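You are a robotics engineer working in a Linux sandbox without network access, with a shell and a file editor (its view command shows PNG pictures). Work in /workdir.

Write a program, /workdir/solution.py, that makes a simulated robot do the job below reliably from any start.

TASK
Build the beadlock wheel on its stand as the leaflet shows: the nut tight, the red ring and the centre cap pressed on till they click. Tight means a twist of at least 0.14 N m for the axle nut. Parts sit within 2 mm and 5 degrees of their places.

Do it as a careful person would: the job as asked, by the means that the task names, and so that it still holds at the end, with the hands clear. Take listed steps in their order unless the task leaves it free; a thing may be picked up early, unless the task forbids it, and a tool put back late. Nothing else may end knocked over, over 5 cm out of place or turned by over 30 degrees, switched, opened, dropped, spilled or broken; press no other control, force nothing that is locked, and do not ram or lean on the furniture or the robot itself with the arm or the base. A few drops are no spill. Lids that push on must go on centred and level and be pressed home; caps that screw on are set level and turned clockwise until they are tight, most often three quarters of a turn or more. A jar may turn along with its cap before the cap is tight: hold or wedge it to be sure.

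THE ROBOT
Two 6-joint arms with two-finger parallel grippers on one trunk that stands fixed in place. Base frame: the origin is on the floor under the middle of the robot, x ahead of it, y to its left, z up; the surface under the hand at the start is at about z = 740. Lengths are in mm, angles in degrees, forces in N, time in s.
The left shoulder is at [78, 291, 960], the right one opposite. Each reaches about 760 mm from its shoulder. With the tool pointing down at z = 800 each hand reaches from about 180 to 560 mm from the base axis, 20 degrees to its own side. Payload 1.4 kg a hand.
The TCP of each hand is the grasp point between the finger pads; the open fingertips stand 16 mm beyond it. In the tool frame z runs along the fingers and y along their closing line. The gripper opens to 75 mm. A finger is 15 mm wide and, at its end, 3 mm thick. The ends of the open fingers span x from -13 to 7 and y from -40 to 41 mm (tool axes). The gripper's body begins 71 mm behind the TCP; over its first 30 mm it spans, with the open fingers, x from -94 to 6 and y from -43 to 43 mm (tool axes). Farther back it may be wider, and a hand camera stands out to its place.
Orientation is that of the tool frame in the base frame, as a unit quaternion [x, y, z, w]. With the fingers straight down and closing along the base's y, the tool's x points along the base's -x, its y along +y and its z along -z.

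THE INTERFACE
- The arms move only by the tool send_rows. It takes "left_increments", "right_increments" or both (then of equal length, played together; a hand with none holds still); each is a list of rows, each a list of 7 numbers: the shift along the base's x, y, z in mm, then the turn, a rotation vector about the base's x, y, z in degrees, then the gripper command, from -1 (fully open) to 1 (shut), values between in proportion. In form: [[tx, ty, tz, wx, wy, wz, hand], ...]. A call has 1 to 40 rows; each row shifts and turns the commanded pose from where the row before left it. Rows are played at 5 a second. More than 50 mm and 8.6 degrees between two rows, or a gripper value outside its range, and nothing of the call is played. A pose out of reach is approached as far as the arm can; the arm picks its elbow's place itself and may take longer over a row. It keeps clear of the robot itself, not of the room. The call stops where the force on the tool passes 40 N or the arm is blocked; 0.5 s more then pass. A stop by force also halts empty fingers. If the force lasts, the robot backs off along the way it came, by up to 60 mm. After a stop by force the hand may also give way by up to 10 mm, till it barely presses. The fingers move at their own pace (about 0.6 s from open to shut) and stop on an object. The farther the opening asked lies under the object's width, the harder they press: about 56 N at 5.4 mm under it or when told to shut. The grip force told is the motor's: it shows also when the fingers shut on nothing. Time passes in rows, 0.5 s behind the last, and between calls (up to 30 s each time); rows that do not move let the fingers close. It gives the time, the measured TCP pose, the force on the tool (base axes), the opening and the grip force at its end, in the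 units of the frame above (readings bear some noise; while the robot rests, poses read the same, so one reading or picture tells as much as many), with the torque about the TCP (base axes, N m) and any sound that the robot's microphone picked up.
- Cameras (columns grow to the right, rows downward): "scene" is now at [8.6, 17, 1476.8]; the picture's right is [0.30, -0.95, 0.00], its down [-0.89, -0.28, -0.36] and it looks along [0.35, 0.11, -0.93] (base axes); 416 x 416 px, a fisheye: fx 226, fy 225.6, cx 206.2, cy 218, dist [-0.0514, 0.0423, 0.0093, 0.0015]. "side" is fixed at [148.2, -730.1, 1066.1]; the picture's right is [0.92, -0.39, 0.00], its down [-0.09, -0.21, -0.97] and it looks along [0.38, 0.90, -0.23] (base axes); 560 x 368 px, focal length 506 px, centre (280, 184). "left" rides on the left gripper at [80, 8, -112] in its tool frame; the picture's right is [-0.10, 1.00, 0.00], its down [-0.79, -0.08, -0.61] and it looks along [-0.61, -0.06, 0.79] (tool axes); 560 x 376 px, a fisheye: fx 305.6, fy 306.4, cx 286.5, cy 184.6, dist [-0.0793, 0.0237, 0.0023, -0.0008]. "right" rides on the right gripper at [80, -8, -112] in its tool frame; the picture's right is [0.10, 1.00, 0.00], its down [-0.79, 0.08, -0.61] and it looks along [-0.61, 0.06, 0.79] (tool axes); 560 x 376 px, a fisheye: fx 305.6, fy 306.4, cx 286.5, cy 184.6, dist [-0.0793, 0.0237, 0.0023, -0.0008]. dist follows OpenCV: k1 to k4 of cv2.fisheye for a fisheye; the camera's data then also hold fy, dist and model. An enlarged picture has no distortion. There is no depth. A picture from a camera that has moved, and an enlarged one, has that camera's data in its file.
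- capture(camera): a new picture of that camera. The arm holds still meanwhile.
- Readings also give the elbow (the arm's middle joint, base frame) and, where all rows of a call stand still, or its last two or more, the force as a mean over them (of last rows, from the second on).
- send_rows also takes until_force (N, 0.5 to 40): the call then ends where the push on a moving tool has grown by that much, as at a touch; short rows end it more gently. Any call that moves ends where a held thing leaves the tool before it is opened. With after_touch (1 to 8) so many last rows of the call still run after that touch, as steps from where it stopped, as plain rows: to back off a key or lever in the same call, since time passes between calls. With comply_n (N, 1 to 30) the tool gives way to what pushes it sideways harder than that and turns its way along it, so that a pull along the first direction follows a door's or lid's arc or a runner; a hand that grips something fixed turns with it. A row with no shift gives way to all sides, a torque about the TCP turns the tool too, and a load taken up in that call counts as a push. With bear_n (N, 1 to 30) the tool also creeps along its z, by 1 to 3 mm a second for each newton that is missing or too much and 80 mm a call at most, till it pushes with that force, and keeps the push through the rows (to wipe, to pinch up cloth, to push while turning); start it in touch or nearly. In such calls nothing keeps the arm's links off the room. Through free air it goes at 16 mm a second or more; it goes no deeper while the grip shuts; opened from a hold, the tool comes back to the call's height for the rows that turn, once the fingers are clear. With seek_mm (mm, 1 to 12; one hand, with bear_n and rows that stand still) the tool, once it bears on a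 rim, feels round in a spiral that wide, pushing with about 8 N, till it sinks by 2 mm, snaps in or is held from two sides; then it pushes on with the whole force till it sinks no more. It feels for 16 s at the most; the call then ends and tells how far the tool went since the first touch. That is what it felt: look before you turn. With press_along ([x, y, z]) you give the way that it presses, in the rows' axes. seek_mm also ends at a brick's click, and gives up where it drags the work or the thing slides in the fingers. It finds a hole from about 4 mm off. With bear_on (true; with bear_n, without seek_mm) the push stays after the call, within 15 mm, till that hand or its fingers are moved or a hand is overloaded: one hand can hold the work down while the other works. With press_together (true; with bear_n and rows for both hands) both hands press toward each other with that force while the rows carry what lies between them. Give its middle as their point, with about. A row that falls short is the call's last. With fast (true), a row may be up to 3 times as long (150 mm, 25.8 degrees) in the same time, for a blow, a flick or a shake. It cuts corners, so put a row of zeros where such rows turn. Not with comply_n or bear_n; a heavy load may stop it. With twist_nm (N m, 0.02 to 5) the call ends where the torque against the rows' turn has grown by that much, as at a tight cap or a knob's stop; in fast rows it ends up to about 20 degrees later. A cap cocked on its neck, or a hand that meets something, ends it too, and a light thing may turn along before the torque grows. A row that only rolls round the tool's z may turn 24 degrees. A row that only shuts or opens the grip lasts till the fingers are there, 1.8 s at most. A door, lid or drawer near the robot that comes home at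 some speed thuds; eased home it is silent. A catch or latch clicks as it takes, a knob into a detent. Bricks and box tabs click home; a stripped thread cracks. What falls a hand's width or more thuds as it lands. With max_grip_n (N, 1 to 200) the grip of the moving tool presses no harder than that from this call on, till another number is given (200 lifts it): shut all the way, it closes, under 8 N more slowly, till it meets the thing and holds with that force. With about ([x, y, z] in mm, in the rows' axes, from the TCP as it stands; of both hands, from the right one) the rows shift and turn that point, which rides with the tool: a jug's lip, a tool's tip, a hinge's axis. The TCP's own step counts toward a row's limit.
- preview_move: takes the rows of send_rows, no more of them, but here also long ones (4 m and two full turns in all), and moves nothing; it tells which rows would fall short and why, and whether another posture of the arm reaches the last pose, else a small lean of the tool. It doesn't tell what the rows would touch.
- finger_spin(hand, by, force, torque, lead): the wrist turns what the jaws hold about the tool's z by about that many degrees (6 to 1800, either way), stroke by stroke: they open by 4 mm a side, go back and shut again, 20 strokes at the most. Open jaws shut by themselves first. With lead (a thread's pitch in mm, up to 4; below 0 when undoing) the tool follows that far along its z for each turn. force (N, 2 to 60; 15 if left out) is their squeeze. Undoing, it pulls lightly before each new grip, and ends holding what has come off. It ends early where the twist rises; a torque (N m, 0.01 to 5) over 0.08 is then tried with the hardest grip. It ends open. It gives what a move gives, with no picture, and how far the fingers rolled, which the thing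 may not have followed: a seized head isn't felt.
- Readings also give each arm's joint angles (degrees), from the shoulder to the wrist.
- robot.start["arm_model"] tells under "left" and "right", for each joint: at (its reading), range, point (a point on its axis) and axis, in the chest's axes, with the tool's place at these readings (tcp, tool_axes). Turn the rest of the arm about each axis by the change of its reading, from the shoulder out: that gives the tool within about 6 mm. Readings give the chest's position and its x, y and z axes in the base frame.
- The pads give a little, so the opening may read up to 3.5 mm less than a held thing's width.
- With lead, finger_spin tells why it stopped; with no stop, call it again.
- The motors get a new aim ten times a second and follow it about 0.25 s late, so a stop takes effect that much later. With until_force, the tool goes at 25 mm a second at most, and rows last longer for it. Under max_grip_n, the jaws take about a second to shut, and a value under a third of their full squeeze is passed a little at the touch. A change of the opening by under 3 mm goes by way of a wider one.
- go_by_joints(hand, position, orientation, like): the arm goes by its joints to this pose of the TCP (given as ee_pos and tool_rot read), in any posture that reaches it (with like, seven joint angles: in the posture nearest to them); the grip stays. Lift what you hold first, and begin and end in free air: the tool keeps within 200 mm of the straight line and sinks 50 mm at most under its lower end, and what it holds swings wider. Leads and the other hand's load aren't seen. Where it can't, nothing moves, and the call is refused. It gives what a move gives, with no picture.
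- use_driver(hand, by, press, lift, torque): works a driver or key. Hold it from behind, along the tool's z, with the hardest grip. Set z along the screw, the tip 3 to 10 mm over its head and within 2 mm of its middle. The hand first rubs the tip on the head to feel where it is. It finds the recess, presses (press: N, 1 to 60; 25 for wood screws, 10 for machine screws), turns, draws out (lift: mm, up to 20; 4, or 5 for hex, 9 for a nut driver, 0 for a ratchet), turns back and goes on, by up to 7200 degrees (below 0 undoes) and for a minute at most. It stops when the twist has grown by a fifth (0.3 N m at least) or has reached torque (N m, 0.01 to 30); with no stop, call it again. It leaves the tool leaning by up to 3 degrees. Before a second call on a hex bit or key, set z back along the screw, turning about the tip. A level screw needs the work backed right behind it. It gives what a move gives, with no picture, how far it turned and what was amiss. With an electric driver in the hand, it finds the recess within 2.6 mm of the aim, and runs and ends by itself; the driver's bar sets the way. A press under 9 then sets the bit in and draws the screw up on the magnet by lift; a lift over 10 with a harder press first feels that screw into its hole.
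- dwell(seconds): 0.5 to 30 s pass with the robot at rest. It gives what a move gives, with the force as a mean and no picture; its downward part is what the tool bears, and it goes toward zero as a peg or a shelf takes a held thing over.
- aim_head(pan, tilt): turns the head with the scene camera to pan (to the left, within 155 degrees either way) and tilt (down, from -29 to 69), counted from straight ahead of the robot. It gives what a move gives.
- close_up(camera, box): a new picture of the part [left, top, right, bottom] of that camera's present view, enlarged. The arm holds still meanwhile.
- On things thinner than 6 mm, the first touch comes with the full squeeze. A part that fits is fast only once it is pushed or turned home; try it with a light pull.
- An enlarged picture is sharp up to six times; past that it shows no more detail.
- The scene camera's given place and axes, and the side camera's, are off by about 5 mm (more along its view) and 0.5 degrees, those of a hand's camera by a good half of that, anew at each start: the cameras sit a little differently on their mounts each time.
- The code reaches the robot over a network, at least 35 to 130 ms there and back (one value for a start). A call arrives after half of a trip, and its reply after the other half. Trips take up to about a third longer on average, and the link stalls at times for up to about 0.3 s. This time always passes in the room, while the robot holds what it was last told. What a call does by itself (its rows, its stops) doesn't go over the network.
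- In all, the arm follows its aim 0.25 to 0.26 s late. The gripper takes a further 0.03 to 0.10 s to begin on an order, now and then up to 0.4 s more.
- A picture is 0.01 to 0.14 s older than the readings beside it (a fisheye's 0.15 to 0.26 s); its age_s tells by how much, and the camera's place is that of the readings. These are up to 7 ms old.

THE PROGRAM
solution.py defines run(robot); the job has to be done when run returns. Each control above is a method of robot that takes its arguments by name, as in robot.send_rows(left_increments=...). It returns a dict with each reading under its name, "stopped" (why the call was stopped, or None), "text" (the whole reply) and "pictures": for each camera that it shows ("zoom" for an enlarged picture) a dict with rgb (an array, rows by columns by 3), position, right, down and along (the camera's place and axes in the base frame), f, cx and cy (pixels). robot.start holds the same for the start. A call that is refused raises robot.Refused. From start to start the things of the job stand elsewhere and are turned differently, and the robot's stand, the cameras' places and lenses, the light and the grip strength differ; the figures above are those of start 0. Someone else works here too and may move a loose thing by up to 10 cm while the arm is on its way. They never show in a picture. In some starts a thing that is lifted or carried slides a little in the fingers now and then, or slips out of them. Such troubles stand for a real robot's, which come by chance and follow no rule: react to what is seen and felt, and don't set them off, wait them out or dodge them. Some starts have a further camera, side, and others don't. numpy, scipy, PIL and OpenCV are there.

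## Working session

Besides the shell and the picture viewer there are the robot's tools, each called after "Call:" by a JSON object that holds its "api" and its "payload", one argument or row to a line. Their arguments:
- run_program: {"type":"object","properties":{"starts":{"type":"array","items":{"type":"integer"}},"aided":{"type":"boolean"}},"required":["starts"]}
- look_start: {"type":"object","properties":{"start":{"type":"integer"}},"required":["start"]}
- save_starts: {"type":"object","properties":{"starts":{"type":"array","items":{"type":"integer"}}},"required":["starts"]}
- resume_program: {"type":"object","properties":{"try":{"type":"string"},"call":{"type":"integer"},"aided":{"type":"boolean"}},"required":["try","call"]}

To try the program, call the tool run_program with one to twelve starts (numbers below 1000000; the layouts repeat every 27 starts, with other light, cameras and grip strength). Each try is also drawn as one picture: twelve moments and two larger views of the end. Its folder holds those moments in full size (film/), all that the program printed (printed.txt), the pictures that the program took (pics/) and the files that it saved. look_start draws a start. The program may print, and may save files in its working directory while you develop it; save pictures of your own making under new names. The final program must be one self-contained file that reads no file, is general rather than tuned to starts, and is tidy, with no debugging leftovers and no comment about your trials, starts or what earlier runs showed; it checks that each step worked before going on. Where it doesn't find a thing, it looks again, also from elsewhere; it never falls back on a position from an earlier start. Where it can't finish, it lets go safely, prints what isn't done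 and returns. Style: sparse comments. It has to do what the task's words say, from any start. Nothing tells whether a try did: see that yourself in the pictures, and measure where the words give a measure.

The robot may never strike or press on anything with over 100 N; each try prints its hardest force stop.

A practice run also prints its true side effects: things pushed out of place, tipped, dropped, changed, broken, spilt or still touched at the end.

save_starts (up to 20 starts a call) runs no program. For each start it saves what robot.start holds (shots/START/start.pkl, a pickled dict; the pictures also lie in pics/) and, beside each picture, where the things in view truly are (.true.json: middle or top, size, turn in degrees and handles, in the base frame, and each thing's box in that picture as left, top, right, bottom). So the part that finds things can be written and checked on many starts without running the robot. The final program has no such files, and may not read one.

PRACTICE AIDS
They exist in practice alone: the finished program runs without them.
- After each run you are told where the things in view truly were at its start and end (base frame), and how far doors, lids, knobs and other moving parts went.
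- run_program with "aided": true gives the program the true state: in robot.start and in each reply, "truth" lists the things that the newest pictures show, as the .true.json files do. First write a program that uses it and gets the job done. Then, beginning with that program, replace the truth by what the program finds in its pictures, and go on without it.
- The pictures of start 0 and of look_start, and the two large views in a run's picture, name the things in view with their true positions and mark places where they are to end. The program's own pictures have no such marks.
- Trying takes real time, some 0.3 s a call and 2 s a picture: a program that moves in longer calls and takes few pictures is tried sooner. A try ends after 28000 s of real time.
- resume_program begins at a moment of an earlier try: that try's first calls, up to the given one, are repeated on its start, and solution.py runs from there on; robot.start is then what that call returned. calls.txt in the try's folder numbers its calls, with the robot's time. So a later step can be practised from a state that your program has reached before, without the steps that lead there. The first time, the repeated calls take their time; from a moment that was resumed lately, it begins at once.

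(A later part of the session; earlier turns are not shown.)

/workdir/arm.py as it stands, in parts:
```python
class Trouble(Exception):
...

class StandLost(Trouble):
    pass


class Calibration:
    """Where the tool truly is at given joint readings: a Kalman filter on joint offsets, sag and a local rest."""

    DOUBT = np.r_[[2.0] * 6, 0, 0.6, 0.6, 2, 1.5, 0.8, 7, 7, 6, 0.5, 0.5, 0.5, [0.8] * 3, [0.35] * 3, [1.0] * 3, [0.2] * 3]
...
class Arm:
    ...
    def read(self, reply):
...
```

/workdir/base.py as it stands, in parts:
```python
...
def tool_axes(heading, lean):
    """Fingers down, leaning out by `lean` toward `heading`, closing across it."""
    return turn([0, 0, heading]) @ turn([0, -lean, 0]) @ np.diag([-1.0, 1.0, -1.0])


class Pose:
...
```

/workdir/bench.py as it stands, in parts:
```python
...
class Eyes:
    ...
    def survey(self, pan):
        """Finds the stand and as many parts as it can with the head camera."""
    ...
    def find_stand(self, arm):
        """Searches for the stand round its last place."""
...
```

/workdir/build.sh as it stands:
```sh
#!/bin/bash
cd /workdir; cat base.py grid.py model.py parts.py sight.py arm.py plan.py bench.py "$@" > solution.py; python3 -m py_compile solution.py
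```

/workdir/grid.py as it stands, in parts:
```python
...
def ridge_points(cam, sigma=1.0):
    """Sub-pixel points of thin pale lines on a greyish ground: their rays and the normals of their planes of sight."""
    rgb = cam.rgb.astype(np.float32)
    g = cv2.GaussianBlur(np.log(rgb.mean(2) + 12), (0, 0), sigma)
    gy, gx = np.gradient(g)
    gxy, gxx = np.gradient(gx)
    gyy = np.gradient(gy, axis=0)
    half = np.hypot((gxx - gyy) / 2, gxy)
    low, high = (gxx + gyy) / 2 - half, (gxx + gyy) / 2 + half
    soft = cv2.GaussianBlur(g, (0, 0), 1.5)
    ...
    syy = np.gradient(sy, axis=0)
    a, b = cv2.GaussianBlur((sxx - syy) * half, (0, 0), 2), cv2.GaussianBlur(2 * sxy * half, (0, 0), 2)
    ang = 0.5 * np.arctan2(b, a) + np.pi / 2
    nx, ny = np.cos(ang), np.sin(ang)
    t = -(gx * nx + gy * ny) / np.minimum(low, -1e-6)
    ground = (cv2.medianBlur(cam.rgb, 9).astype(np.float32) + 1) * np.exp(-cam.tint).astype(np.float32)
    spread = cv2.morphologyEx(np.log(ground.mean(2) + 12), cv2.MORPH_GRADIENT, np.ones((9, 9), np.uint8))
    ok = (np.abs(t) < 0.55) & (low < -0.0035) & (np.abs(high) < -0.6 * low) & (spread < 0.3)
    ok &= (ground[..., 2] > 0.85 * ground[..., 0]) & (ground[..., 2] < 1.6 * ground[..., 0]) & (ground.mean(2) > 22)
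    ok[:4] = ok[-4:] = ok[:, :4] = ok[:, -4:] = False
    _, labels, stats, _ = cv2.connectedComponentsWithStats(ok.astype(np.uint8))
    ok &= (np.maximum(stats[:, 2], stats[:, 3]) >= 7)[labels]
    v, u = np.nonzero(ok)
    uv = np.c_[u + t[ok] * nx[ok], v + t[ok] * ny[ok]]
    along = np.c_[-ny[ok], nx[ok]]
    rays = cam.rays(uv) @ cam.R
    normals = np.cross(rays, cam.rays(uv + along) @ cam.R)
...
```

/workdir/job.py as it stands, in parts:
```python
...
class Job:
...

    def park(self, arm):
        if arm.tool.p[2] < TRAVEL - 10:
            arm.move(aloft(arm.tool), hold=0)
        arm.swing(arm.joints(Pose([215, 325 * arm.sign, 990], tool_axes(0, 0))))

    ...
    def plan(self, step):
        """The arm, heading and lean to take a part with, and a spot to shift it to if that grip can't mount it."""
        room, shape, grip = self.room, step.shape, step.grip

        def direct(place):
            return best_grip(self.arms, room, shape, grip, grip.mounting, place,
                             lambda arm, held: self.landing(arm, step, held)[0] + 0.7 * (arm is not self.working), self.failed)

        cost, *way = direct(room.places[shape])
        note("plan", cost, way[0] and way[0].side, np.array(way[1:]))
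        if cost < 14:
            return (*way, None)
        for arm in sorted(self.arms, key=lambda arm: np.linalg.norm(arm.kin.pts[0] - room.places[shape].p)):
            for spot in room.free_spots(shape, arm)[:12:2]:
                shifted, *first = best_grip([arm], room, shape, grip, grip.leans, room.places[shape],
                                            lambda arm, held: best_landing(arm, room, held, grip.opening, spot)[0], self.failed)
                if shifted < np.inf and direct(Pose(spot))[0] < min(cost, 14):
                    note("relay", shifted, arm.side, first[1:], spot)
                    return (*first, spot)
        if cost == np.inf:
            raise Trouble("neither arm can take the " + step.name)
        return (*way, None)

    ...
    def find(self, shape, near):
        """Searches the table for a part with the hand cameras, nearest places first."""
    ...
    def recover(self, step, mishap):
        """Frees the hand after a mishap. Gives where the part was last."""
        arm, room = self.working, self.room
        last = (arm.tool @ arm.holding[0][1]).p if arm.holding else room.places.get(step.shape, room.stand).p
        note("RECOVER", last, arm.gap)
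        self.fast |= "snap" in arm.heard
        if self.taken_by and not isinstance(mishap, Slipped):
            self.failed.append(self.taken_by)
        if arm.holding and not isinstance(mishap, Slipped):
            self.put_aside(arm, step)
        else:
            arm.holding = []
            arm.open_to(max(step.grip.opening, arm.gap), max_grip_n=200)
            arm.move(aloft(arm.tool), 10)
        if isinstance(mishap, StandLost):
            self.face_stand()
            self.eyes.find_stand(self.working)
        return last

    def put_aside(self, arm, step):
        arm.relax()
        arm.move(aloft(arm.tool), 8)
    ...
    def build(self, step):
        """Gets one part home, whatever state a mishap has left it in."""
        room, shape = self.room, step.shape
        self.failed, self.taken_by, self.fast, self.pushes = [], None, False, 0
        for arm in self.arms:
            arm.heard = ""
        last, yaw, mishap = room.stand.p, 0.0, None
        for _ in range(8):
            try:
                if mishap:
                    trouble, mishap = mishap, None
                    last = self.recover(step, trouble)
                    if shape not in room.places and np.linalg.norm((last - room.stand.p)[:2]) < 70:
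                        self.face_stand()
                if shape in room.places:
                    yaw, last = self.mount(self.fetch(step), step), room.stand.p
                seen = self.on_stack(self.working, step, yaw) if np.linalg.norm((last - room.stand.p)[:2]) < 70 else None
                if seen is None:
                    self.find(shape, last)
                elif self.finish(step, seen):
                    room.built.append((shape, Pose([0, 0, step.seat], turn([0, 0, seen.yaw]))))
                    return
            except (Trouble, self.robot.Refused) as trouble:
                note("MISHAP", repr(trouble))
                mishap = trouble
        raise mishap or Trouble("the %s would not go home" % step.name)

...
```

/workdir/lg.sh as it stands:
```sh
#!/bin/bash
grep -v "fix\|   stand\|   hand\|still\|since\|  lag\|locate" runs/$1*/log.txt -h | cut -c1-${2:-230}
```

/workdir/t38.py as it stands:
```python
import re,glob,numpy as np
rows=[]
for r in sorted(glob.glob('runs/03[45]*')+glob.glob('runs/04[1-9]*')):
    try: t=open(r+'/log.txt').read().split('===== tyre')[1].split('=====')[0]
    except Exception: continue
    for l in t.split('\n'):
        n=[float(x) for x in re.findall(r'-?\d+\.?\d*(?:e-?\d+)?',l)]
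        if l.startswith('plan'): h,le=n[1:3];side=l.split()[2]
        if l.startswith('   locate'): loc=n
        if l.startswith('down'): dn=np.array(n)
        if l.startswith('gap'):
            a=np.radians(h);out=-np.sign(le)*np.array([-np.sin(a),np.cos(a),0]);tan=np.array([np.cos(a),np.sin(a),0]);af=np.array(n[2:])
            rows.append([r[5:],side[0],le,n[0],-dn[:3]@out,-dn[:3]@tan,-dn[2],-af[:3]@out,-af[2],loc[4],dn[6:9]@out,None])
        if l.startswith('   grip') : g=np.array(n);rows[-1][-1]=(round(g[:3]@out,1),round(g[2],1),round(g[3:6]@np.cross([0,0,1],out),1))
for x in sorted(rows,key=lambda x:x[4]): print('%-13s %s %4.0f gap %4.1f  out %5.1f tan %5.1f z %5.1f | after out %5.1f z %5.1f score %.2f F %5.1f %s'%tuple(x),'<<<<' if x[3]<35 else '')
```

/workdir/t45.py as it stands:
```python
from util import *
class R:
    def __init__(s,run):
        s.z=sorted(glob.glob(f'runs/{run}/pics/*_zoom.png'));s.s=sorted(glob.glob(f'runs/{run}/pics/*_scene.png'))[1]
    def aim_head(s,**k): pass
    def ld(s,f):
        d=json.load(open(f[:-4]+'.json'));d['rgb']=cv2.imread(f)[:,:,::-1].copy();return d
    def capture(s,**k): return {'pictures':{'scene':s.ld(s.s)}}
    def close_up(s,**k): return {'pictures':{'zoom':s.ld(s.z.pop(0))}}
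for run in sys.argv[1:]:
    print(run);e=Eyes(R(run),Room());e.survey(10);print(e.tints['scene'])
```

View /workdir/v/a.png

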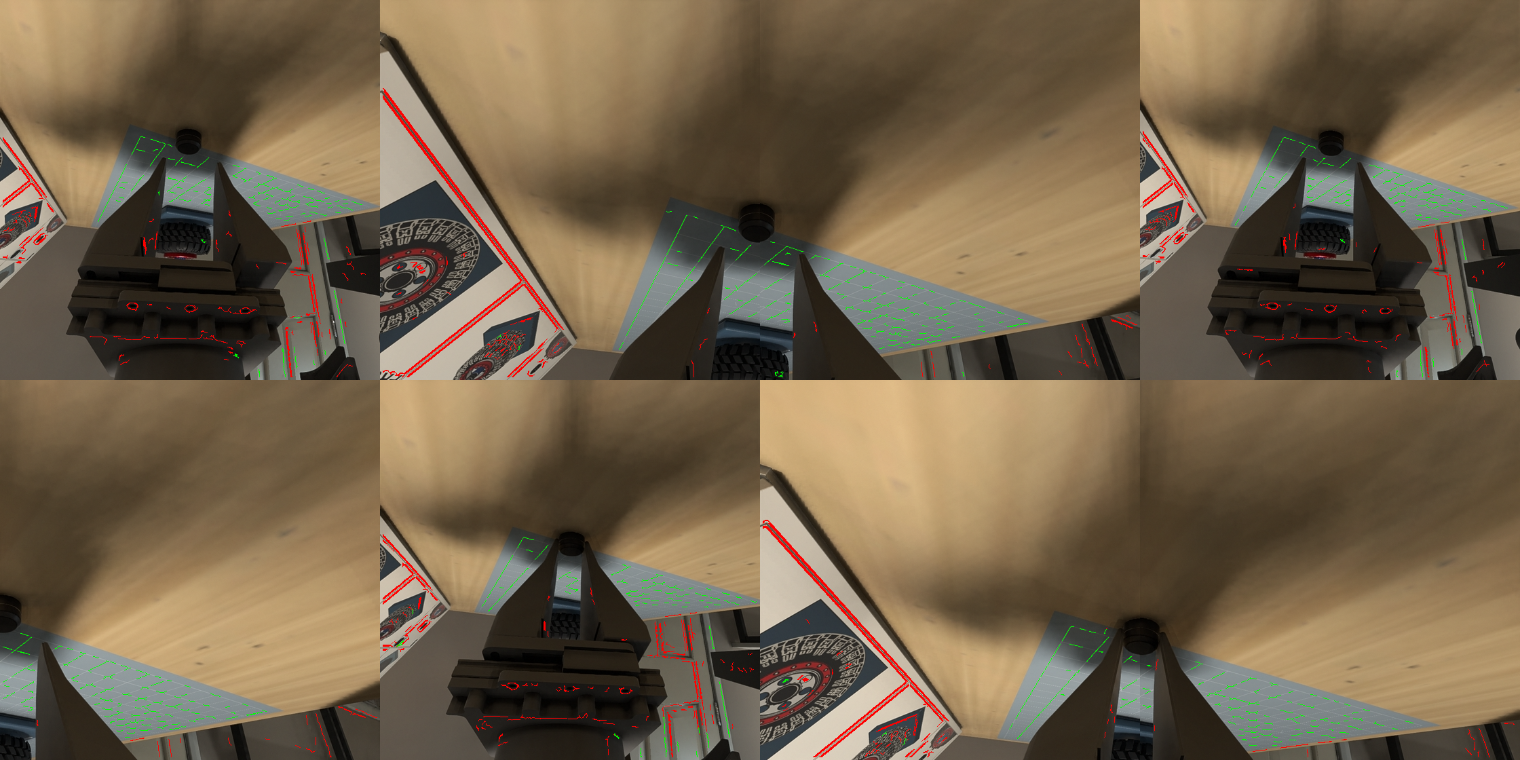

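```bash
cd /workdir && python3 - <<'E'
def sub(f,a,b,n=1):
    s=open(f).read();assert s.count(a)==n,(f,a,s.count(a));open(f,'w').write(s.replace(a,b))
sub('grid.py','(ground[..., 2] > 0.85 * ground[..., 0]) & (ground[..., 2] < 1.6 * ground[..., 0])','(ground[..., 2] > 1.03 * ground[..., 0]) & (ground[..., 2] < 1.45 * ground[..., 0])')
sub('grid.py','on a greyish ground','on a grey-blue ground')
sub('arm.py','''class StandLost(Trouble):
    pass
''','''class StandLost(Trouble):
    pass


class NoGrip(Trouble):
    pass
''')
sub('job.py','''raise Trouble("neither arm can take the " + step.name)''','''raise NoGrip("neither arm can take the " + step.name)''')
sub('job.py','''            self.eyes.find_stand(self.working)
        return last
''','''            self.eyes.find_stand(self.working)
        if isinstance(mishap, NoGrip):
            self.find(step.shape, last)
        return last
''')
sub('job.py','''    def park(self, arm):
''','''    def park(self, arm, wider=0):
''')
sub('job.py','''Pose([215, 325 * arm.sign, 990], tool_axes(0, 0))''','''Pose([215, (325 + wider) * arm.sign, 990], tool_axes(wider * arm.sign, 0))''')
sub('job.py','''        for arm in self.arms:
            self.park(arm)
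        if not any(self.eyes.survey(pan) for pan in (10, -10, 30)):
            raise Trouble("the stand is nowhere to be seen")
''','''        for pan, wider in ((10, 0), (25, 14), (-10, 14)):
            for arm in self.arms:
                self.park(arm, wider)
            if self.eyes.survey(pan):
                break
        else:
            raise Trouble("the stand is nowhere to be seen")
''')
E
python3 t45.py 042_start143 042_start152 041_start111 041_start122 042_start137 042_start149 042_start156 | grep -v "^ "; grep "MISHAP\|STOPPED" runs/042*/log.txt | grep -v 143; python3 t38.py | tail -30; for s in 165 140; do grep "=====" runs/042_start$s/log.txt | cut -c1-70; done
```

```text
042_start143
survey -44.75 [ 566.05 -100.64  740.  ] -44.93 0.53
[-0.   -0.01  0.02]
042_start152
survey 0.0 [365.1  413.68 740.  ] 0.16 0.35
[ 0.05 -0.01 -0.03]
041_start111
survey -0.25 [475.19  63.59 740.  ] -0.14 0.68
[ 0.09 -0.   -0.09]
041_start122
survey -45.5 [484.19 -29.46 740.  ] -45.64 0.52
[ 0.09 -0.02 -0.08]
042_start137
survey 0.25 [461.85 167.9  740.  ] 0.42 0.66
[-0.04 -0.01  0.05]
042_start149
survey -44.75 [496.5 -34.6 740. ] -47.07 0.42
[ 0.01  0.   -0.02]
042_start156
survey -45.5 [491.71  47.52 740.  ] -48.29 0.43
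[ 0.08 -0.01 -0.08]
runs/042_start138/log.txt:MISHAP Slipped('a part slipped out of the left hand')
runs/042_start140/log.txt:STOPPED left hand out of reach, approached as far as the arm can
runs/042_start140/log.txt:STOPPED left hand out of reach, approached as far as the arm can
runs/042_start140/log.txt:STOPPED left hand out of reach, approached as far as the arm can
runs/042_start140/log.txt:STOPPED left hand out of reach, approached as far as the arm can
runs/042_start140/log.txt:STOPPED left hand out of reach, approached as far as the arm can
runs/042_start140/log.txt:STOPPED left hand out of reach, approached as far as the arm can
runs/042_start140/log.txt:STOPPED left hand out of reach, approached as far as the arm can
runs/042_start140/log.txt:STOPPED left hand out of reach, approached as far as the arm can
runs/042_start140/log.txt:STOPPED left hand out of reach, approached as far as the arm can
runs/042_start140/log.txt:STOPPED left hand out of reach, approached as far as the arm can
runs/042_start140/log.txt:STOPPED left hand out of reach, approached as far as the arm can
runs/042_start140/log.txt:STOPPED left hand out of reach, approached as far as the arm can
runs/042_start140/log.txt:STOPPED left hand out of reach, approached as far as the arm can
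runs/042_start140/log.txt:STOPPED left hand out of reach, approached as far as the arm can
runs/042_start140/log.txt:STOPPED left hand out of reach, approached as far as the arm can
runs/042_start140/log.txt:STOPPED left hand out of reach, approached as far as the arm can
runs/042_start140/log.txt:STOPPED left hand out of reach, approached as far as the arm can
runs/042_start140/log.txt:STOPPED left hand out of reach, approached as far as the arm can
runs/042_start140/log.txt:STOPPED left hand out of reach, approached as far as the arm can
runs/042_start165/log.txt:MISHAP Trouble('the tyre would not go on')
034_start44   l  -45 gap 41.9  out   0.7 tan  -1.0 z   0.1 | after out   0.7 z   1.3 score 0.62 F   1.8 (np.float64(0.0), np.float64(-0.1), np.float64(-0.8)) 
041_start119  r  -45 gap 42.2  out   0.7 tan   0.2 z  -1.2 | after out   0.5 z   0.3 score 0.51 F   7.6 (np.float64(-0.1), np.float64(0.1), np.float64(-0.3)) 
041_start124  l  -45 gap 41.8  out   0.8 tan   0.6 z  -0.2 | after out   0.2 z   1.0 score 0.54 F   7.2 (np.float64(0.5), np.float64(0.5), np.float64(-0.2)) 
035_start79   l  -40 gap 41.5  out   0.8 tan  -0.0 z   0.5 | after out   1.1 z   2.1 score 0.67 F   4.4 (np.float64(0.5), np.float64(0.1), np.float64(-0.3)) 
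042_start153  l  -45 gap 41.6  out   0.9 tan   1.3 z   0.2 | after out   0.9 z   1.2 score 0.62 F   6.3 (np.float64(0.4), np.float64(0.5), np.float64(-0.9)) 
042_start140  l  -45 gap 41.4  out   0.9 tan   0.1 z   0.2 | after out   0.9 z   1.4 score 0.48 F   7.9 (np.float64(-0.3), np.float64(1.0), np.float64(-1.5)) 
035_start66   l  -45 gap 41.5  out   0.9 tan   0.6 z   0.2 | after out   0.6 z   1.8 score 0.63 F   8.3 (np.float64(-0.5), np.float64(-0.1), np.float64(-0.5)) 
034_start47   l  -45 gap 41.1  out   0.9 tan  -0.7 z   0.6 | after out   0.7 z   2.0 score 0.61 F   4.8 (np.float64(-0.8), np.float64(0.6), np.float64(0.3)) 
041_start114  l  -45 gap 41.6  out   0.9 tan   1.9 z   0.5 | after out   0.6 z   1.8 score 0.66 F   8.3 (np.float64(-0.2), np.float64(-0.0), np.float64(-0.5)) 
041_start124  l  -45 gap 28.7  out   1.0 tan  -0.3 z   0.2 | after out  -2.0 z   7.8 score 0.59 F   5.6 None <<<<
041_start115  l  -45 gap 41.5  out   1.0 tan   0.5 z  -1.0 | after out   0.6 z   0.3 score 0.46 F   8.4 (np.float64(-0.7), np.float64(0.2), np.float64(-0.1)) 
035_start59   l  -45 gap 41.2  out   1.1 tan  -0.4 z  -0.5 | after out   0.6 z   0.9 score 0.68 F   6.7 (np.float64(-0.6), np.float64(0.2), np.float64(0.8)) 
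041_start111  l  -40 gap 41.2  out   1.2 tan   0.3 z  -0.3 | after out   1.6 z   0.2 score 0.72 F   4.3 (np.float64(-0.0), np.float64(-0.2), np.float64(-0.0)) 
042_start159  l   40 gap 41.7  out   1.2 tan  -1.6 z   0.4 | after out   2.0 z   1.2 score 0.65 F   3.7 (np.float64(-0.6), np.float64(0.3), np.float64(-0.2)) 
035_start76   r  -45 gap 28.7  out   1.2 tan   3.0 z  -0.9 | after out  -3.4 z   7.5 score 0.52 F   3.8 None <<<<
041_start110  l   45 gap 42.3  out   1.3 tan  -2.4 z   0.6 | after out   1.0 z   1.7 score 0.57 F   2.2 (np.float64(-1.1), np.float64(-0.1), np.float64(0.3)) 
035_start72   l  -45 gap 41.8  out   1.3 tan   0.6 z   0.3 | after out   1.3 z   1.9 score 0.53 F   8.3 (np.float64(0.7), np.float64(0.2), np.float64(0.0)) 
041_start122  l   45 gap 28.1  out   1.5 tan  -0.6 z  -0.4 | after out  -2.5 z   8.0 score 0.64 F   6.0 None <<<<
041_start111  l  -45 gap 30.3  out   1.7 tan  -1.2 z  -0.7 | after out  -1.6 z   6.8 score 0.70 F   5.6 None <<<<
041_start112  l  -45 gap 41.4  out   1.7 tan  -0.4 z   0.1 | after out   1.3 z   1.6 score 0.53 F   8.8 (np.float64(-0.2), np.float64(-0.2), np.float64(-0.1)) 
035_start69   l  -45 gap 41.6  out   1.7 tan  -0.3 z   0.0 | after out   1.7 z   1.1 score 0.65 F   5.9 (np.float64(-0.1), np.float64(-0.0), np.float64(-0.1)) 
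041_start109  l  -45 gap 41.5  out   1.8 tan   2.0 z   0.1 | after out   1.8 z   1.6 score 0.61 F   5.5 (np.float64(-0.1), np.float64(0.0), np.float64(-0.2)) 
042_start156  l  -40 gap 41.4  out   2.0 tan  -0.1 z   0.1 | after out   2.3 z   1.0 score 0.62 F   7.0 (np.float64(-0.4), np.float64(0.2), np.float64(-0.6)) 
042_start165  l  -40 gap 41.6  out   2.0 tan   2.4 z   0.1 | after out   2.2 z   0.9 score 0.49 F   5.9 (np.float64(0.1), np.float64(0.5), np.float64(-0.5)) 
035_start79   l  -45 gap 27.9  out   2.2 tan  -2.8 z   0.6 | after out  -0.3 z   8.8 score 0.74 F   4.4 None <<<<
041_start129  l  -40 gap 41.3  out   2.3 tan  -1.2 z  -0.5 | after out   1.2 z   1.1 score 0.68 F   5.4 (np.float64(-0.1), np.float64(0.6), np.float64(0.6)) 
042_start138  l   40 gap 41.1  out   2.3 tan  -2.7 z  -0.2 | after out   2.2 z   0.4 score 0.67 F   3.9 (np.float64(-3.9), np.float64(-0.6), np.float64(1.2)) 
042_start165  l   40 gap 41.8  out   2.6 tan  -1.2 z   0.5 | after out   2.8 z   1.0 score 0.63 F   5.7 (np.float64(0.5), np.float64(0.7), np.float64(-0.6)) 
041_start122  l  -45 gap 28.2  out   2.7 tan   2.4 z  -0.2 | after out  -2.0 z   8.5 score 0.42 F   4.7 None <<<<
041_start129  l  -45 gap 30.2  out   2.9 tan  -2.1 z  -1.3 | after out  -1.0 z   7.1 score 0.75 F   4.2 None <<<<
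===== hub 0.0 ('sim 42 real 135 cpu 23', {'send_rows': (7, 39), 'aim_h
===== back rim half 0.0 ('sim 101 real 321 cpu 40', {'send_rows': (29,
===== tyre 0.0 ('sim 171 real 497 cpu 62', {'send_rows': (54, 214), 'a
===== brass ring 0.0 ('sim 467 real 1270 cpu 155', {'send_rows': (142,
===== front rim half 0.0 ('sim 530 real 1433 cpu 172', {'send_rows': (
===== nut 0.0 ('sim 595 real 1627 cpu 198', {'send_rows': (190, 826), 
===== red ring 0.0 ('sim 848 real 2289 cpu 232', {'send_rows': (293, 1
===== cap 0.0 ('sim 899 real 2420 cpu 251', {'send_rows': (312, 1469),
===== ('sim 967 real 2587 cpu 275', {'send_rows': (337, 1573), 'aim_he
===== hub 0.0 ('sim 42 real 136 cpu 23', {'send_rows': (7, 40), 'aim_h
===== back rim half 0.0 ('sim 155 real 490 cpu 55', {'send_rows': (44,
===== tyre 0.0 ('sim 214 real 645 cpu 78', {'send_rows': (66, 302), 'a
===== brass ring 0.0 ('sim 295 real 825 cpu 100', {'send_rows': (94, 3
===== front rim half 0.0 ('sim 352 real 953 cpu 117', {'send_rows': (1
===== nut 0.0 ('sim 413 real 1145 cpu 140', {'send_rows': (139, 563), 
===== red ring 0.0 ('sim 778 real 2148 cpu 174', {'send_rows': (306, 1
===== cap 0.0 ('sim 830 real 2274 cpu 193', {'send_rows': (326, 1491),
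===== ('sim 997 real 2623 cpu 249', {'send_rows': (381, 1683), 'aim_he
```

```bash
cd /workdir && ./lg.sh 042_start165 130 | awk '/===== tyre/,/===== brass/' | head -90; echo ------; ./lg.sh 042_start140 130 | awk '/===== hub/,/===== back/' | head -40;  ./lg.sh 042_start140 130 | awk '/===== nut/,0' | awk '!/^stroke/ || NR%6==0' | head -150
```

```text
===== tyre 0.0 ('sim 171 real 497 cpu 62', {'send_rows': (54, 214), 'aim_head': (1, 2), 'capture': (1, 3), 'close_up': (45, 148)})
plan 6.07 left [-67.36  40.  ]
plan 5.28 left [-67.64  40.  ]
above [ 2.81  0.86  2.01 -0.28 -0.6   0.12] 3.56
above [-0.14  2.04  0.56  0.16 -0.1   0.28] 2.12
down [ 2.81 -0.09 -0.5  -0.18 -0.44 -0.14] [-6.4  0.5  6.8]
gap 41.8 43 [ 3.01  0.1  -0.96 -0.16 -0.41 -0.12] [-1.3  0.   0.2]
   grip [-0.55  0.08  0.69 -0.14  0.59 -0.  ] 0.84
 rehearse [-3.12 -2.52 -2.82] 1.07
 rehearse [-2.65 -2.42 -2.49] 1.01
 rehearse [-3.07 -2.92 -2.96] 0.63
 try [-1.52 -2.63 23.29] 0.21 [-2.6 -0.5  3.9] 
 wiggle [-1.55 -1.46 23.08] 0.3 [-2.9  0.1  4.5] 
 rehearse [-0.13 -1.79 -0.83] 0.38
 rehearse [ 2.21 -0.39 -0.5 ] 0.17
 rehearse [-0.95  0.32  0.67] 0.12
 try [-0.19  0.24 23.7 ] 0.08 [-1.9 -0.3  4.2] 
 wiggle [-0.27  0.16 23.53] 0.1 [-2.5  0.1  4.7] 
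 rehearse [-1.11  0.62 -0.55] 0.11
 rehearse [ 0.11 -0.37 -0.04] 0.28
 try [ 3.84 -0.13 23.17] 0.23 [-1.1 -0.3  4. ] 
 wiggle [ 3.74  0.05 22.87] 0.15 [-3.4 -0.7  5.4] 
 rehearse [-2.05  0.92  2.06] 0.18
 rehearse [-0.41 -1.1   0.14] 0.17
 rehearse [-0.27 -1.05  0.35] 0.33
 try [-1.05  0.28 23.17] 0.27 [-2.7  1.   3.9] 
 wiggle [-1.13  0.24 22.93] 0.29 [-2.4 -0.4  6. ] 
 rehearse [-1.03  1.49 -0.64] 0.33
 rehearse [ 0.07  0.67 -0.34] 0.24
 try [ 0.87  1.69 24.98] 0.24 [-1.7 -0.1  4.5] 
 wiggle [ 1.01  1.54 24.5 ] 0.28 [-2.6 -0.5  5.3] 
 rehearse [ 4.3   1.56 -1.04] 0.9
 rehearse [-2.19  0.1   0.98] 0.29
 rehearse [-1.51  0.3  -1.41] 0.61
 try [-1.08 -1.73 23.58] 0.22 [-1.3  0.6  3.6] 
 wiggle [-1.19 -1.36 23.3 ] 0.3 [-2.3  1.2  5.2] 
 rehearse [-1.12 -2.06  0.57] 0.09
 rehearse [-0.78 -1.61 -0.83] 0.19
 rehearse [0.63 0.39 1.  ] 0.09
 try [ 5.44 -0.11 24.91] 0.1 [-2.8 -1.   5.8] 
 wiggle [ 2.52 -0.58 24.7 ] 0.15 [-1.1 -1.1  4.9] 
 rehearse [1.47 0.85 0.12] 0.12
 rehearse [ 0.81  1.37 -0.52] 0.18
 rehearse [1.38 0.7  0.49] 0.27
 try [ 2.12  2.35 22.44] 0.25 [-0.6 -0.5  4.4] 
 wiggle [-0.75  1.27 23.7 ] 0.35 [-0.4 -0.1  4.4] 
MISHAP Trouble('the tyre would not go on')
RECOVER [466.27  65.22 763.69] 41.1
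plan 7.47 left [-39.06  40.  ]
plan 7.71 left [ 65.97 -40.  ]
above [ 1.66 -0.89  0.21  0.26 -0.34 -0.21] 1.89
down [ 0.88 -3.01 -0.09 -0.26 -0.14 -0.42] [-5.8  1.6  6.2]
gap 41.6 43 [ 0.69 -3.8  -0.87 -0.15 -0.01 -0.42] [ 0.6 -0.4  0.3]
   grip [-0.12 -0.08  0.47 -0.39  0.67 -0.  ] 0.58
 rehearse [ 1.32  4.71 -1.99] 0.81
 rehearse [ 1.61  3.47 -1.58] 0.94
 rehearse [ 0.21  2.57 -2.8 ] 0.75
 try [ 1.41 -0.13 22.35] 0.2 [0.  2.8 3.7] 
 wiggle [ 0.98 -0.51 22.14] 0.13 [-2.2  2.2  3. ] 
 rehearse [ 1.16 -0.4  -0.75] 0.36
 rehearse [-0.03 -0.06 -0.06] 0.17
 try [-1.06 -0.32 19.44] 0.36 [-1.5  1.5  2.6] 
lowered [-0.6  0.2  0.6]
pressed [-1.01 -0.25 19.43] 0.34 [-0.8  0.6  5.4]
on stack [[19.52]
 [ 0.82]]
placed [-0.61 -0.34 19.52] 0.03 0.41 0.82
===== brass ring 0.0 ('sim 467 real 1270 cpu 155', {'send_rows': (142, 634), 'aim_head': (1, 2), 'capture': (1, 3), 'close_up': (1
------
===== hub 0.0 ('sim 42 real 136 cpu 23', {'send_rows': (7, 40), 'aim_head': (1, 2), 'capture': (1, 3), 'close_up': (14, 40)})
plan 7.22 left [-5.51 30.  ]
plan 6.5 left [-5.1 30. ]
above [ 0.25  1.16 -0.04  0.16 -0.19  0.55] 1.17
down [ 1.8   1.08  1.45  0.04 -0.3   0.33] [0.1 0.1 1.6]
gap 13.3 14 [ 1.09  1.18  0.73  0.15 -0.13  0.44] [ 0.5  0.2 -0.2]
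   grip [ 0.41 -0.28  0.   -0.34  0.15 -0.98] 0.55
 rehearse [-0.64  1.    1.44] 0.96
 rehearse [-1.69 -0.21 -1.11] 0.44
 rehearse [ 1.19 -0.86  1.76] 0.57
 try [ 0.6  -0.26 67.85] 0.64 [-0.2 -0.3  2. ] 
 deeper [ 1.2   0.02 67.32] 0.64 [-1.4  0.3  2.1] 
felt [ 4.33  0.55 -8.74]
 rehearse [-0.24  1.83  1.25] 0.82
 rehearse [0.34 1.89 1.39] 0.84
 rehearse [-0.79 -0.24  1.28] 0.36
 try [-0.04  0.16 78.08] 0.99 [ 2.6 -0.5 10.4] 
 wiggle [ 1.17  0.29 78.04] 1.25 [-4.7  2.3  5.5] 
felt [-3.78 -0.42  7.55]
 rehearse [ 0.69 -0.89 -2.61] 0.57
 rehearse [ 1.01 -0.79  0.26] 0.49
 rehearse [-1.29  0.78 -1.05] 0.12
 try [-0.69 -0.09 64.67] 0.47 [-1.4  0.7  1.3] 
lowered [-1.1  0.4  9. ]
pressed [-0.33  0.   43.72] 0.16 [ 0.1 -1.2  8.7]
pressed [-0.39 -0.1  42.34] 0.44 [-2.1  1.1  9. ]
pressed [-0.28 -0.06 40.17] 0.25 [-3.1  1.6 12.6]
on stack [[25.9 ]
 [ 0.59]]
placed [ 0.24  0.04 25.9 ] -1.84 1.72 0.59
===== back rim half 0.0 ('sim 155 real 490 cpu 55', {'send_rows': (44, 225), 'aim_head': (1, 2), 'capture': (1, 3), 'close_up': (4
===== nut 0.0 ('sim 413 real 1145 cpu 140', {'send_rows': (139, 563), 'aim_head': (1, 2), 'capture': (1, 3), 'close_up': (113, 329
plan 7.0 left [-44.11  30.  ]
plan 6.25 left [-43.84  30.  ]
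above [-2.45  2.76 -3.8   0.47  0.61  0.05] 5.28
above [-1.25  1.77 -1.74  0.12  0.23  0.26] 2.78
above [ 0.87  0.69 -0.85  0.41  0.24 -0.03] 1.41
down [ 1.46 -0.07  0.24 -0.19 -0.23 -0.06] [0.4 0.1 2.3]
gap 18.3 20 [ 0.3   0.08 -0.75  0.02 -0.12 -0.09] [ 0.   1.3 -0.3]
   grip [ 1.07 -0.98  0.    0.3   0.03 -0.04] 0.48
 rehearse [ 0.8  -1.98  1.37] 0.58
 rehearse [-0.14 -0.71 -0.61] 0.23
 try [-0.11  0.02 67.16] 0.73 [ 0.3 -0.6  3.9] 
on stack [[60.83 67.59 67.67 67.75 74.59 77.35 79.58]
 [ 0.21  0.58  0.56  0.56  0.14  0.11  0.14]]
placed [ 0.25  0.45 67.59] -0.12 0.18 0.58
sweep left 30 100.0
STOPPED left hand out of reach, approached as far as the arm can
STOPPED left hand out of reach, approached as far as the arm can
STOPPED left hand out of reach, approached as far as the arm can
STOPPED left hand out of reach, approached as far as the arm can
STOPPED left hand out of reach, approached as far as the arm can
  nut [ 0.76 -0.14 66.48] 0.45
STOPPED left hand out of reach, approached as far as the arm can
stroke 66.2 19.1 [-0.9  0.   4.3] [ 0.04 -0.01  0.07] [-0.04  2.23  0.51  0.4  -0.72 -1.07]
STOPPED left hand out of reach, approached as far as the arm can
STOPPED left hand out of reach, approached as far as the arm can
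STOPPED left hand out of reach, approached as far as the arm can
stroke 65.37 18.8 [-7.2  3.7  1.6] [0.03 0.06 0.04] [-0.14  2.73 -0.96  1.89 -0.89 -0.96]
STOPPED left hand out of reach, approached as far as the arm can
  nut [ 0.85 -0.76 65.34] 0.44
STOPPED left hand out of reach, approached as far as the arm can
STOPPED left hand out of reach, approached as far as the arm can
STOPPED left hand out of reach, approached as far as the arm can
STOPPED left hand out of reach, approached as far as the arm can
STOPPED left hand out of reach, approached as far as the arm can
  nut [ 0.39 -0.05 62.68] 0.45
STOPPED left hand out of reach, approached as far as the arm can
STOPPED left hand out of reach, approached as far as the arm can
stroke 62.13 18.9 [-7.5  2.6  3. ] [0.02 0.   0.08] [-0.14  2.54 -0.57  1.54 -0.84 -1.02]
STOPPED left hand out of reach, approached as far as the arm can
STOPPED left hand out of reach, approached as far as the arm can
  nut [-0.11  0.33 61.55] 0.42
twist [-0.15 -0.05  0.08] 18.4 -1.11  0.02
twist [-0.01  0.14  0.08] 18.4 -0.6  -0.03
twist [ 0.04 -0.05  0.09] 18.4 -0.77  -0.01
twist [ 0.1  -0.06  0.08] 18.4 -0.82  -0.01
twist [0.04 0.03 0.11] 18.4 -1.15  0.04
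twist [0.08 0.13 0.08] 18.4 -1.18  0.02
twist [-0.05 -0.02  0.06] 18.6 -0.91  -0.01
twist [-0.01  0.02  0.07] 18.6 -0.82  -0.01
twist [0.1  0.12 0.07] 18.6 -0.8  -0.01
twist [ 0.06 -0.02  0.13] 18.6 -0.82  0.02
twist [0.05 0.11 0.11] 18.5 -1.12  0.03
twist [0.08 0.09 0.11] 18.6 -1.27  0.05
twist [-0.06 -0.08  0.13] 18.5 -1.03  0.04
twist [-0.01  0.03  0.11] 18.5 -1.12  0.03
twist [0.18 0.05 0.15] 18.5 -0.98  0.04
twist [0.09 0.05 0.15] 18.5 -1.03  0.05
twist [0.11 0.14 0.16] 18.5 -1.22  0.07
twist [0.09 0.   0.18] 18.5 -1.69  0.12
twist [-0.05 -0.12  0.24] 18.6 -1.82  0.16
twist [ 0.   -0.1   0.21] 18.6 -1.7  0.13
twist [-0.03  0.03  0.3 ] 18.6 -2.01  0.21
twist [0.1  0.1  0.29] 18.6 -2.2  0.22
twist [-0.02 -0.07  0.38] 18.6 -2.76  0.31
===== red ring 0.0 ('sim 778 real 2148 cpu 174', {'send_rows': (306, 1418), 'aim_head': (1, 2), 'capture': (1, 3), 'close_up': (14
plan 6.21 left [-53.51  30.  ]
plan 6.24 left [-53.11  30.  ]
above [ 1.45 -1.94  3.45 -0.42 -0.19  0.18] 4.22
above [ 0.73 -0.02 -0.22 -0.07  0.01 -0.07] 0.76
down [ 0.5  -1.24  0.15 -0.22 -0.09 -0.17] [0.5 0.3 8.4]
gap 56.7 58 [ 0.17 -0.98 -0.84 -0.1  -0.13 -0.07] [-1.7  1.3 -0.4]
   grip [ 0.55 -0.05 -0.    0.35  0.2  -0.05] 0.65
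 rehearse [ 0.43 -0.47  2.54] 1.03
 try [-0.01 -0.56 66.03] 0.95 [-1.9  1.7  3.6] 
HEARD snap
 wiggle [ 0.12 -0.62 64.65] 1.28 [-6.3  4.8  4.8] snap
on stack [[60.95 66.14 67.42 71.8  75.18]
 [ 0.43  0.32  0.25  0.17  0.11]]
placed [-0.37 -0.3  60.95] 0.03 0.92 0.43
===== cap 0.0 ('sim 830 real 2274 cpu 193', {'send_rows': (326, 1491), 'aim_head': (1, 2), 'capture': (1, 3), 'close_up': (155, 45
plan inf None [None None]
relay 25.01 right [np.float64(45.18032734486203), 50] [415.08 -75.72 740.  ]
plan inf None [None None]
relay 24.4 right [np.float64(45.17897725097702), 50] [415.08 -75.72 740.  ]
above [-3.09 -1.74 -5.4  -0.29  0.09 -0.04] 6.46
above [ 2.11  0.67  3.06  0.18 -0.35 -0.33] 3.75
above [-0.08  0.33 -0.86 -0.06 -0.2   0.18] 0.93
down [-3.37 -1.37 -7.79 -0.43  0.76  0.24] [-3.6 -1.8  1.6]
gap 0.0 19 [-3.65 -1.24 -8.34 -0.47  0.81  0.15] [ 5.6  2.2 -1.8]
plan inf None [None None]
relay 26.59 right [np.float64(45.175250132127545), 50] [415.08 -75.72 740.  ]
plan inf None [None None]
relay 23.24 right [np.float64(44.571593693249895), 50] [415.08 -75.72 740.  ]
above [-0.95 -1.03 -3.13 -0.08 -0.07 -0.17] 3.44
above [ 2.33 -0.03  3.6  -0.04 -0.42 -0.18] 4.29
above [-3.5  -0.65 -5.63  0.08  0.75  0.05] 6.68
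above [ 1.44 -0.01  1.35  0.08 -0.32 -0.26] 1.97
down [ 0.67 -0.34  0.72 -0.25 -0.27  0.13] [-7.7 -3.   1.6]
gap 17.6 19 [ 0.14  0.1  -0.27 -0.26 -0.22  0.09] [ 1.6  0.7 -0.1]
   grip [ 1.78  2.17  0.    0.25 -0.01  0.01] 0.56
plan 7.05 left [-46.48  30.  ]
plan 6.3 left [-46.73  30.  ]
above [-0.49 -0.26  0.31  0.11 -0.08  0.1 ] 0.63
down [-0.44 -0.72  0.11 -0.11  0.04 -0.17] [0.5 0.4 2.4]
gap 17.6 19 [-1.02 -0.99 -0.5  -0.03  0.04 -0.14] [ 0.3 -0.6 -0.2]
   grip [ 0.3   0.3  -0.    0.76  0.69 -0.02] 0.66
 rehearse [ 0.6  -0.42  1.53] 0.38
 try [-0.28 -0.43 73.96] 0.43 [-1.1  1.3  3.5] 
press 4 [-0.6 -0.4  6.9] 
HEARD snap
press 9 [-2.8  0.4 10.4] snap
on stack [[72.94 77.66 77.82 82.52 85.44]
 [ 0.57  0.27  0.26  0.23  0.11]]
placed [ 0.01  0.09 72.94] 0.07 0.99 0.57
===== ('sim 997 real 2623 cpu 249', {'send_rows': (381, 1683), 'aim_head': (1, 2), 'capture': (1, 3), 'close_up': (190, 553), 'go_
```

```bash
cd /workdir && ./build.sh dev.py job.py && cat mock.py | head -130 && timeout 500 python3 mock.py plain 17 8 | tail -8
```

```text
"""Offline stand-in: ideal arms, ideal eyes, crude parts. Checks logic, reach and clearance. usage: mock.py mode layouts..."""
from util import *
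from devdata import LAY
import traceback
exec(open('job.py').read())
V=os.environ.get('V')
def note(*a):
    if V or a[0] in('MISHAP',): print('     ',*[round(float(x),2) if isinstance(x,(float,np.floating)) else x for x in a])
import util;util.note=note
class timed:
    def __new__(c,r): return r
    report=staticmethod(lambda:'')
Arm.LAG=Arm.LAG*0;Arm.STIFFNESS=Arm.STIFFNESS*300
ST={s.shape:s for s in STEPS}
class World:
    class Refused(Exception): pass
    def __init__(w,s,mode,rng):
        w.start=pickle.load(open(f'shots/{s}/start.pkl','rb'));w.parts={};w.rng=rng;w.mode=mode
        off=rng.normal(0,6,3)*[1,1,0]
        for k,(x,y,a) in LAY[s].items():
            P=Pose(np.array([x,y,TABLE])+off,turn([0,0,a+90*(k=='STAND')]))
            if k=='STAND': w.stand=P
            else: w.parts[globals()[k]]=P
        w.on=[];w.held={};w.kin={};w.q={};w.cmd={};w.gap={};w.rows=0;w.calls=0;w.pics=0;w.heard=None;w.snapped=set();w.nut=67.5;w.worst={};w.moved=set()
        for sd in('left','right'):
            w.kin[sd]=Kinematics(w.start['arm_model'][sd],np.array(w.start['chest position']));w.q[sd]=np.array(w.start[sd+'_joint angles'])[[0,1,3,4,5,6]];w.gap[sd]=75.
            w.cmd[sd]=Pose(w.start[sd+'_ee_pos'],Rot.from_quat(w.start[sd+'_tool_rot']).as_matrix())
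    def tool(w,sd): return w.kin[sd].forward(w.q[sd])[0]
    def reply(w,stopped=None):
        r=dict(stopped=stopped,time=w.rows/5+w.calls*.6,text='')
        for sd in w.q:
            T=w.tool(sd);tw=0.06+max(0,61.4-w.nut)*.6*(w.held.get(sd,(0,))[0] is NUT)
            r.update({sd+'_ee_pos':T.p.tolist(),sd+'_tool_rot':Rot.from_matrix(T.R).as_quat().tolist(),sd+'_finger_gap':w.gap[sd],sd+'_contact_force':[0,0,0],sd+'_torque':[0,0,tw],sd+'_joint angles':np.insert(w.q[sd],2,0).tolist()})
        if w.heard: r['heard']=w.heard;w.heard=None
        return r
    def go_by_joints(w,hand,**k): w.cmd[hand]=w.tool(hand);return w.reply()
    def drop(w,sd,scatter=0):
        sh,_=w.held.pop(sd);P=w.parts[sh];L=w.stand.local(P.p)
        if np.hypot(*L[:2])<3 and L[2]<ST[sh].mouth+(30 if scatter else 0):
            z=w.nut if sh is NUT else ST[sh].seat
            if 'stuck' in w.mode and sh not in w.moved and sh is not NUT and sh is not HUB: z=ST[sh].seat+4 if ST[sh].push is not None else ST[sh].mouth;w.moved.add(sh);w.snapped.discard(sh)
            w.parts[sh]=Pose(w.stand.at([0,0,z]),turn([0,0,P.yaw]))
            if sh not in w.on: w.on.append(sh)
        else:
            if not scatter and L[2]>3: print('   LET FALL',NAMES[sh],L)
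            w.parts[sh]=Pose([*P.p[:2],TABLE],turn([0,0,P.yaw]))
            if scatter: w.shove(sh,scatter)
            if sh in w.on: w.on.remove(sh)
    def shove(w,sh,d):
        P=w.parts[sh]
        for i in range(500):
            a=w.rng.uniform(0,360);p=P.p+turn([0,0,a])@[d*w.rng.uniform(.7,1)+i*.3,0,0];L=w.stand.local(p)
            if -200<L[0]<135 and np.abs(L[:2]).max()>62+sh.radius+10 and all(np.linalg.norm((p-o.p)[:2])>k.radius+sh.radius+20 for k,o in w.parts.items() if k is not sh): break
        w.parts[sh]=Pose(p,turn([0,0,a]));note('MISHAP' if 'tell' in w.mode else 'shove',NAMES[sh],P.p,p,w.stand.local(p))
    def send_rows(w,fast=False,max_grip_n=None,**k):
        (key,rows),=k.items();sd=key.split('_')[0];w.calls+=1;assert 0<len(rows)<=40
        for r in rows:
            w.rows+=1;r=np.array(r);m=3 if fast else 1
            if np.linalg.norm(r[:3])>50*m or np.linalg.norm(r[3:6])>8.6*m or abs(r[6])>1: raise w.Refused('row %s'%r)
            w.cmd[sd]=w.cmd[sd].plus(r[:6]);q=w.kin[sd].inverse(w.cmd[sd],w.q[sd])
            if q is None: print('   SHORT',sd,w.cmd[sd].p,w.q[sd])
            else: w.q[sd]=q
            T=w.tool(sd);want=(1-r[6])*37.6
            if sd in w.held:
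                sh,rel=w.held[sd];P=T@rel
                if sh is NUT and sh in w.on: w.nut+=((P.yaw-w.parts[sh].yaw+180)%360-180)/360;P=Pose(w.stand.at([0,0,w.nut]),P.R)
                w.parts[sh]=P;L=w.stand.local(P.p)
                if sh in(RING,CAP) and np.hypot(*L[:2])<2 and L[2]<ST[sh].seat+3 and sh not in w.snapped and 'stuck' not in w.mode: w.snapped.add(sh);w.heard='snap'
                if want>w.gap[sd]+1: w.drop(sd)
                elif 'slip' in w.mode and L[2]>30 and sh not in w.on and w.rng.random()<.004: w.drop(sd,25);w.gap[sd]=0;return w.reply('the held thing left the tool')
            if sd not in w.held:
                for sh,P in w.parts.items():
                    L=P.local(T.p);wd=ST[sh].grip.width-1;pad=P.local(T.at([0,0,13]))
                    if want<wd<w.gap[sd] and (sh not in w.on or sh is w.on[-1]) and (np.hypot(*pad[:2])<16 and pad[2]<sh.height+6 if sh is not TYRE else 25<np.hypot(*L[:2])<60 and L[2]<45): w.held[sd]=(sh,T.inv()@P);want=wd;break
                    if sh in w.on and np.hypot(*pad[:2])<16 and pad[2]<sh.height+8 and ST[sh].push is not None and abs(w.gap[sd]-ST[sh].push)<1:
                        w.parts[sh]=Pose(w.stand.at([0,0,ST[sh].seat]),P.R)
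                        if sh in(RING,CAP) and sh not in w.snapped: w.snapped.add(sh);w.heard='snap'
                    if 'move' in w.mode and sh not in w.moved and sh not in w.on and np.linalg.norm(L[:2])<60 and L[2]>100 and sh is w.target: w.moved.add(sh);w.shove(sh,100)
                w.gap[sd]=want
            f,b=(T.at(p) for p in hand_points(w.gap[sd]));b=b[:-3];hp=np.vstack([f,b]);ds={'plate':off_plate(hp).min(),'table':b[:,2].min()-TABLE,'stand':np.max(np.abs(w.stand.local(hp))-[55,62,12],axis=1).min()}
            J=w.kin[sd].forward(w.q[sd])[1];ds['wall']=min(388-45-w.stand.local(J[2:])[:,1].max(),388-w.stand.local(hp)[:,1].max())-12
            for sh,P in [*w.parts.items(),(AXLE,w.stand)]:
                pts=b if (sh is w.target or sh in w.on or sh is AXLE) else hp
                if sd in w.held and sh is not w.held[sd][0] and sh not in w.on and sh is not AXLE: k,H=w.held[sd][0],w.parts[w.held[sd][0]];pts=np.vstack([pts,H.at(circle(k.radius,0,gap=15)[:,:3])])
                ds[NAMES.get(sh,'axle')]=np.maximum(np.hypot(*(pts-P.p).T[:2])-sh.radius,pts[:,2]-P.p[2]-sh.height).min()
            o='left' if sd=='right' else 'right';ds['other']=np.linalg.norm(T.p-w.tool(o).p)-170
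            for k,d in ds.items():
                if d<4: key=(NAMES.get(w.target),k);w.worst[key]=round(min(w.worst.get(key,99),d))
        return w.reply()
class FakeEyes(Eyes):
    def survey(e,pan):
        w=e.robot;e.room.layout=e.room.stand=e.mat=w.stand
        e.room.places={k:Pose(P.p+w.rng.normal(0,3,3)*[1,1,0],P.R) for k,P in w.parts.items() if not('miss' in w.mode and w.rng.random()<.3)};return True
    def snap(e,*a): e.robot.pics+=1
    def fit_fingers(e,arm): return True
    def anchor(e,arm): e.anchored.append(arm);return True
    def fix(e,arm): e.robot.pics+=1
    def locate(e,arm,shape,pose,reach): P=e.robot.parts[shape];e.robot.pics+=1;return P if np.linalg.norm(P.p-pose.p)<reach+3 else None
    def look_round(e,arm,shape,point): P=e.robot.parts[shape];e.robot.pics+=1;return P if np.linalg.norm(P.p-point)<105 and shape not in e.robot.on else None
    def in_grip(e,arm,shape,pose): arm.taken=arm.tool.inv()@e.robot.parts[shape];arm.holding=[(shape,arm.taken)]
    def in_hand(e,*a,**k): return 1
    def at_stand(e,arm): e.robot.pics+=1;return e.robot.stand
Eyes=FakeEyes
def on_stack(job,arm,step,yaw=0):
    w=job.robot;job.look(arm)
    if step.shape not in w.on: return None
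    if step.shape is HUB: job.hex_yaw=w.parts[HUB].yaw
    return w.stand.inv()@w.parts[step.shape]
Job.on_stack=on_stack;Job.nut_height=lambda job,*a:job.robot.nut
_b=Job.build
def build(job,step): job.robot.target=step.shape;return _b(job,step)
Job.build=build
if __name__=='__main__':
    for s in map(int,sys.argv[2:]):
        w=World(s%27,sys.argv[1],np.random.default_rng(s));w.target=None;t=time.time()
        try: run(w)
        except Exception: traceback.print_exc()
        print(s,len(w.on),'nut %.2f'%w.nut,len(w.snapped),'rows',w.rows,'calls',w.calls,'pics',w.pics,w.worst,'%.0fs'%(time.time()-t),flush=True)
The wheel is built.
17 8 nut 60.28 2 rows 1772 calls 280 pics 80 {} 21s
The wheel is built.
8 8 nut 60.97 2 rows 1901 calls 312 pics 92 {} 40s
```

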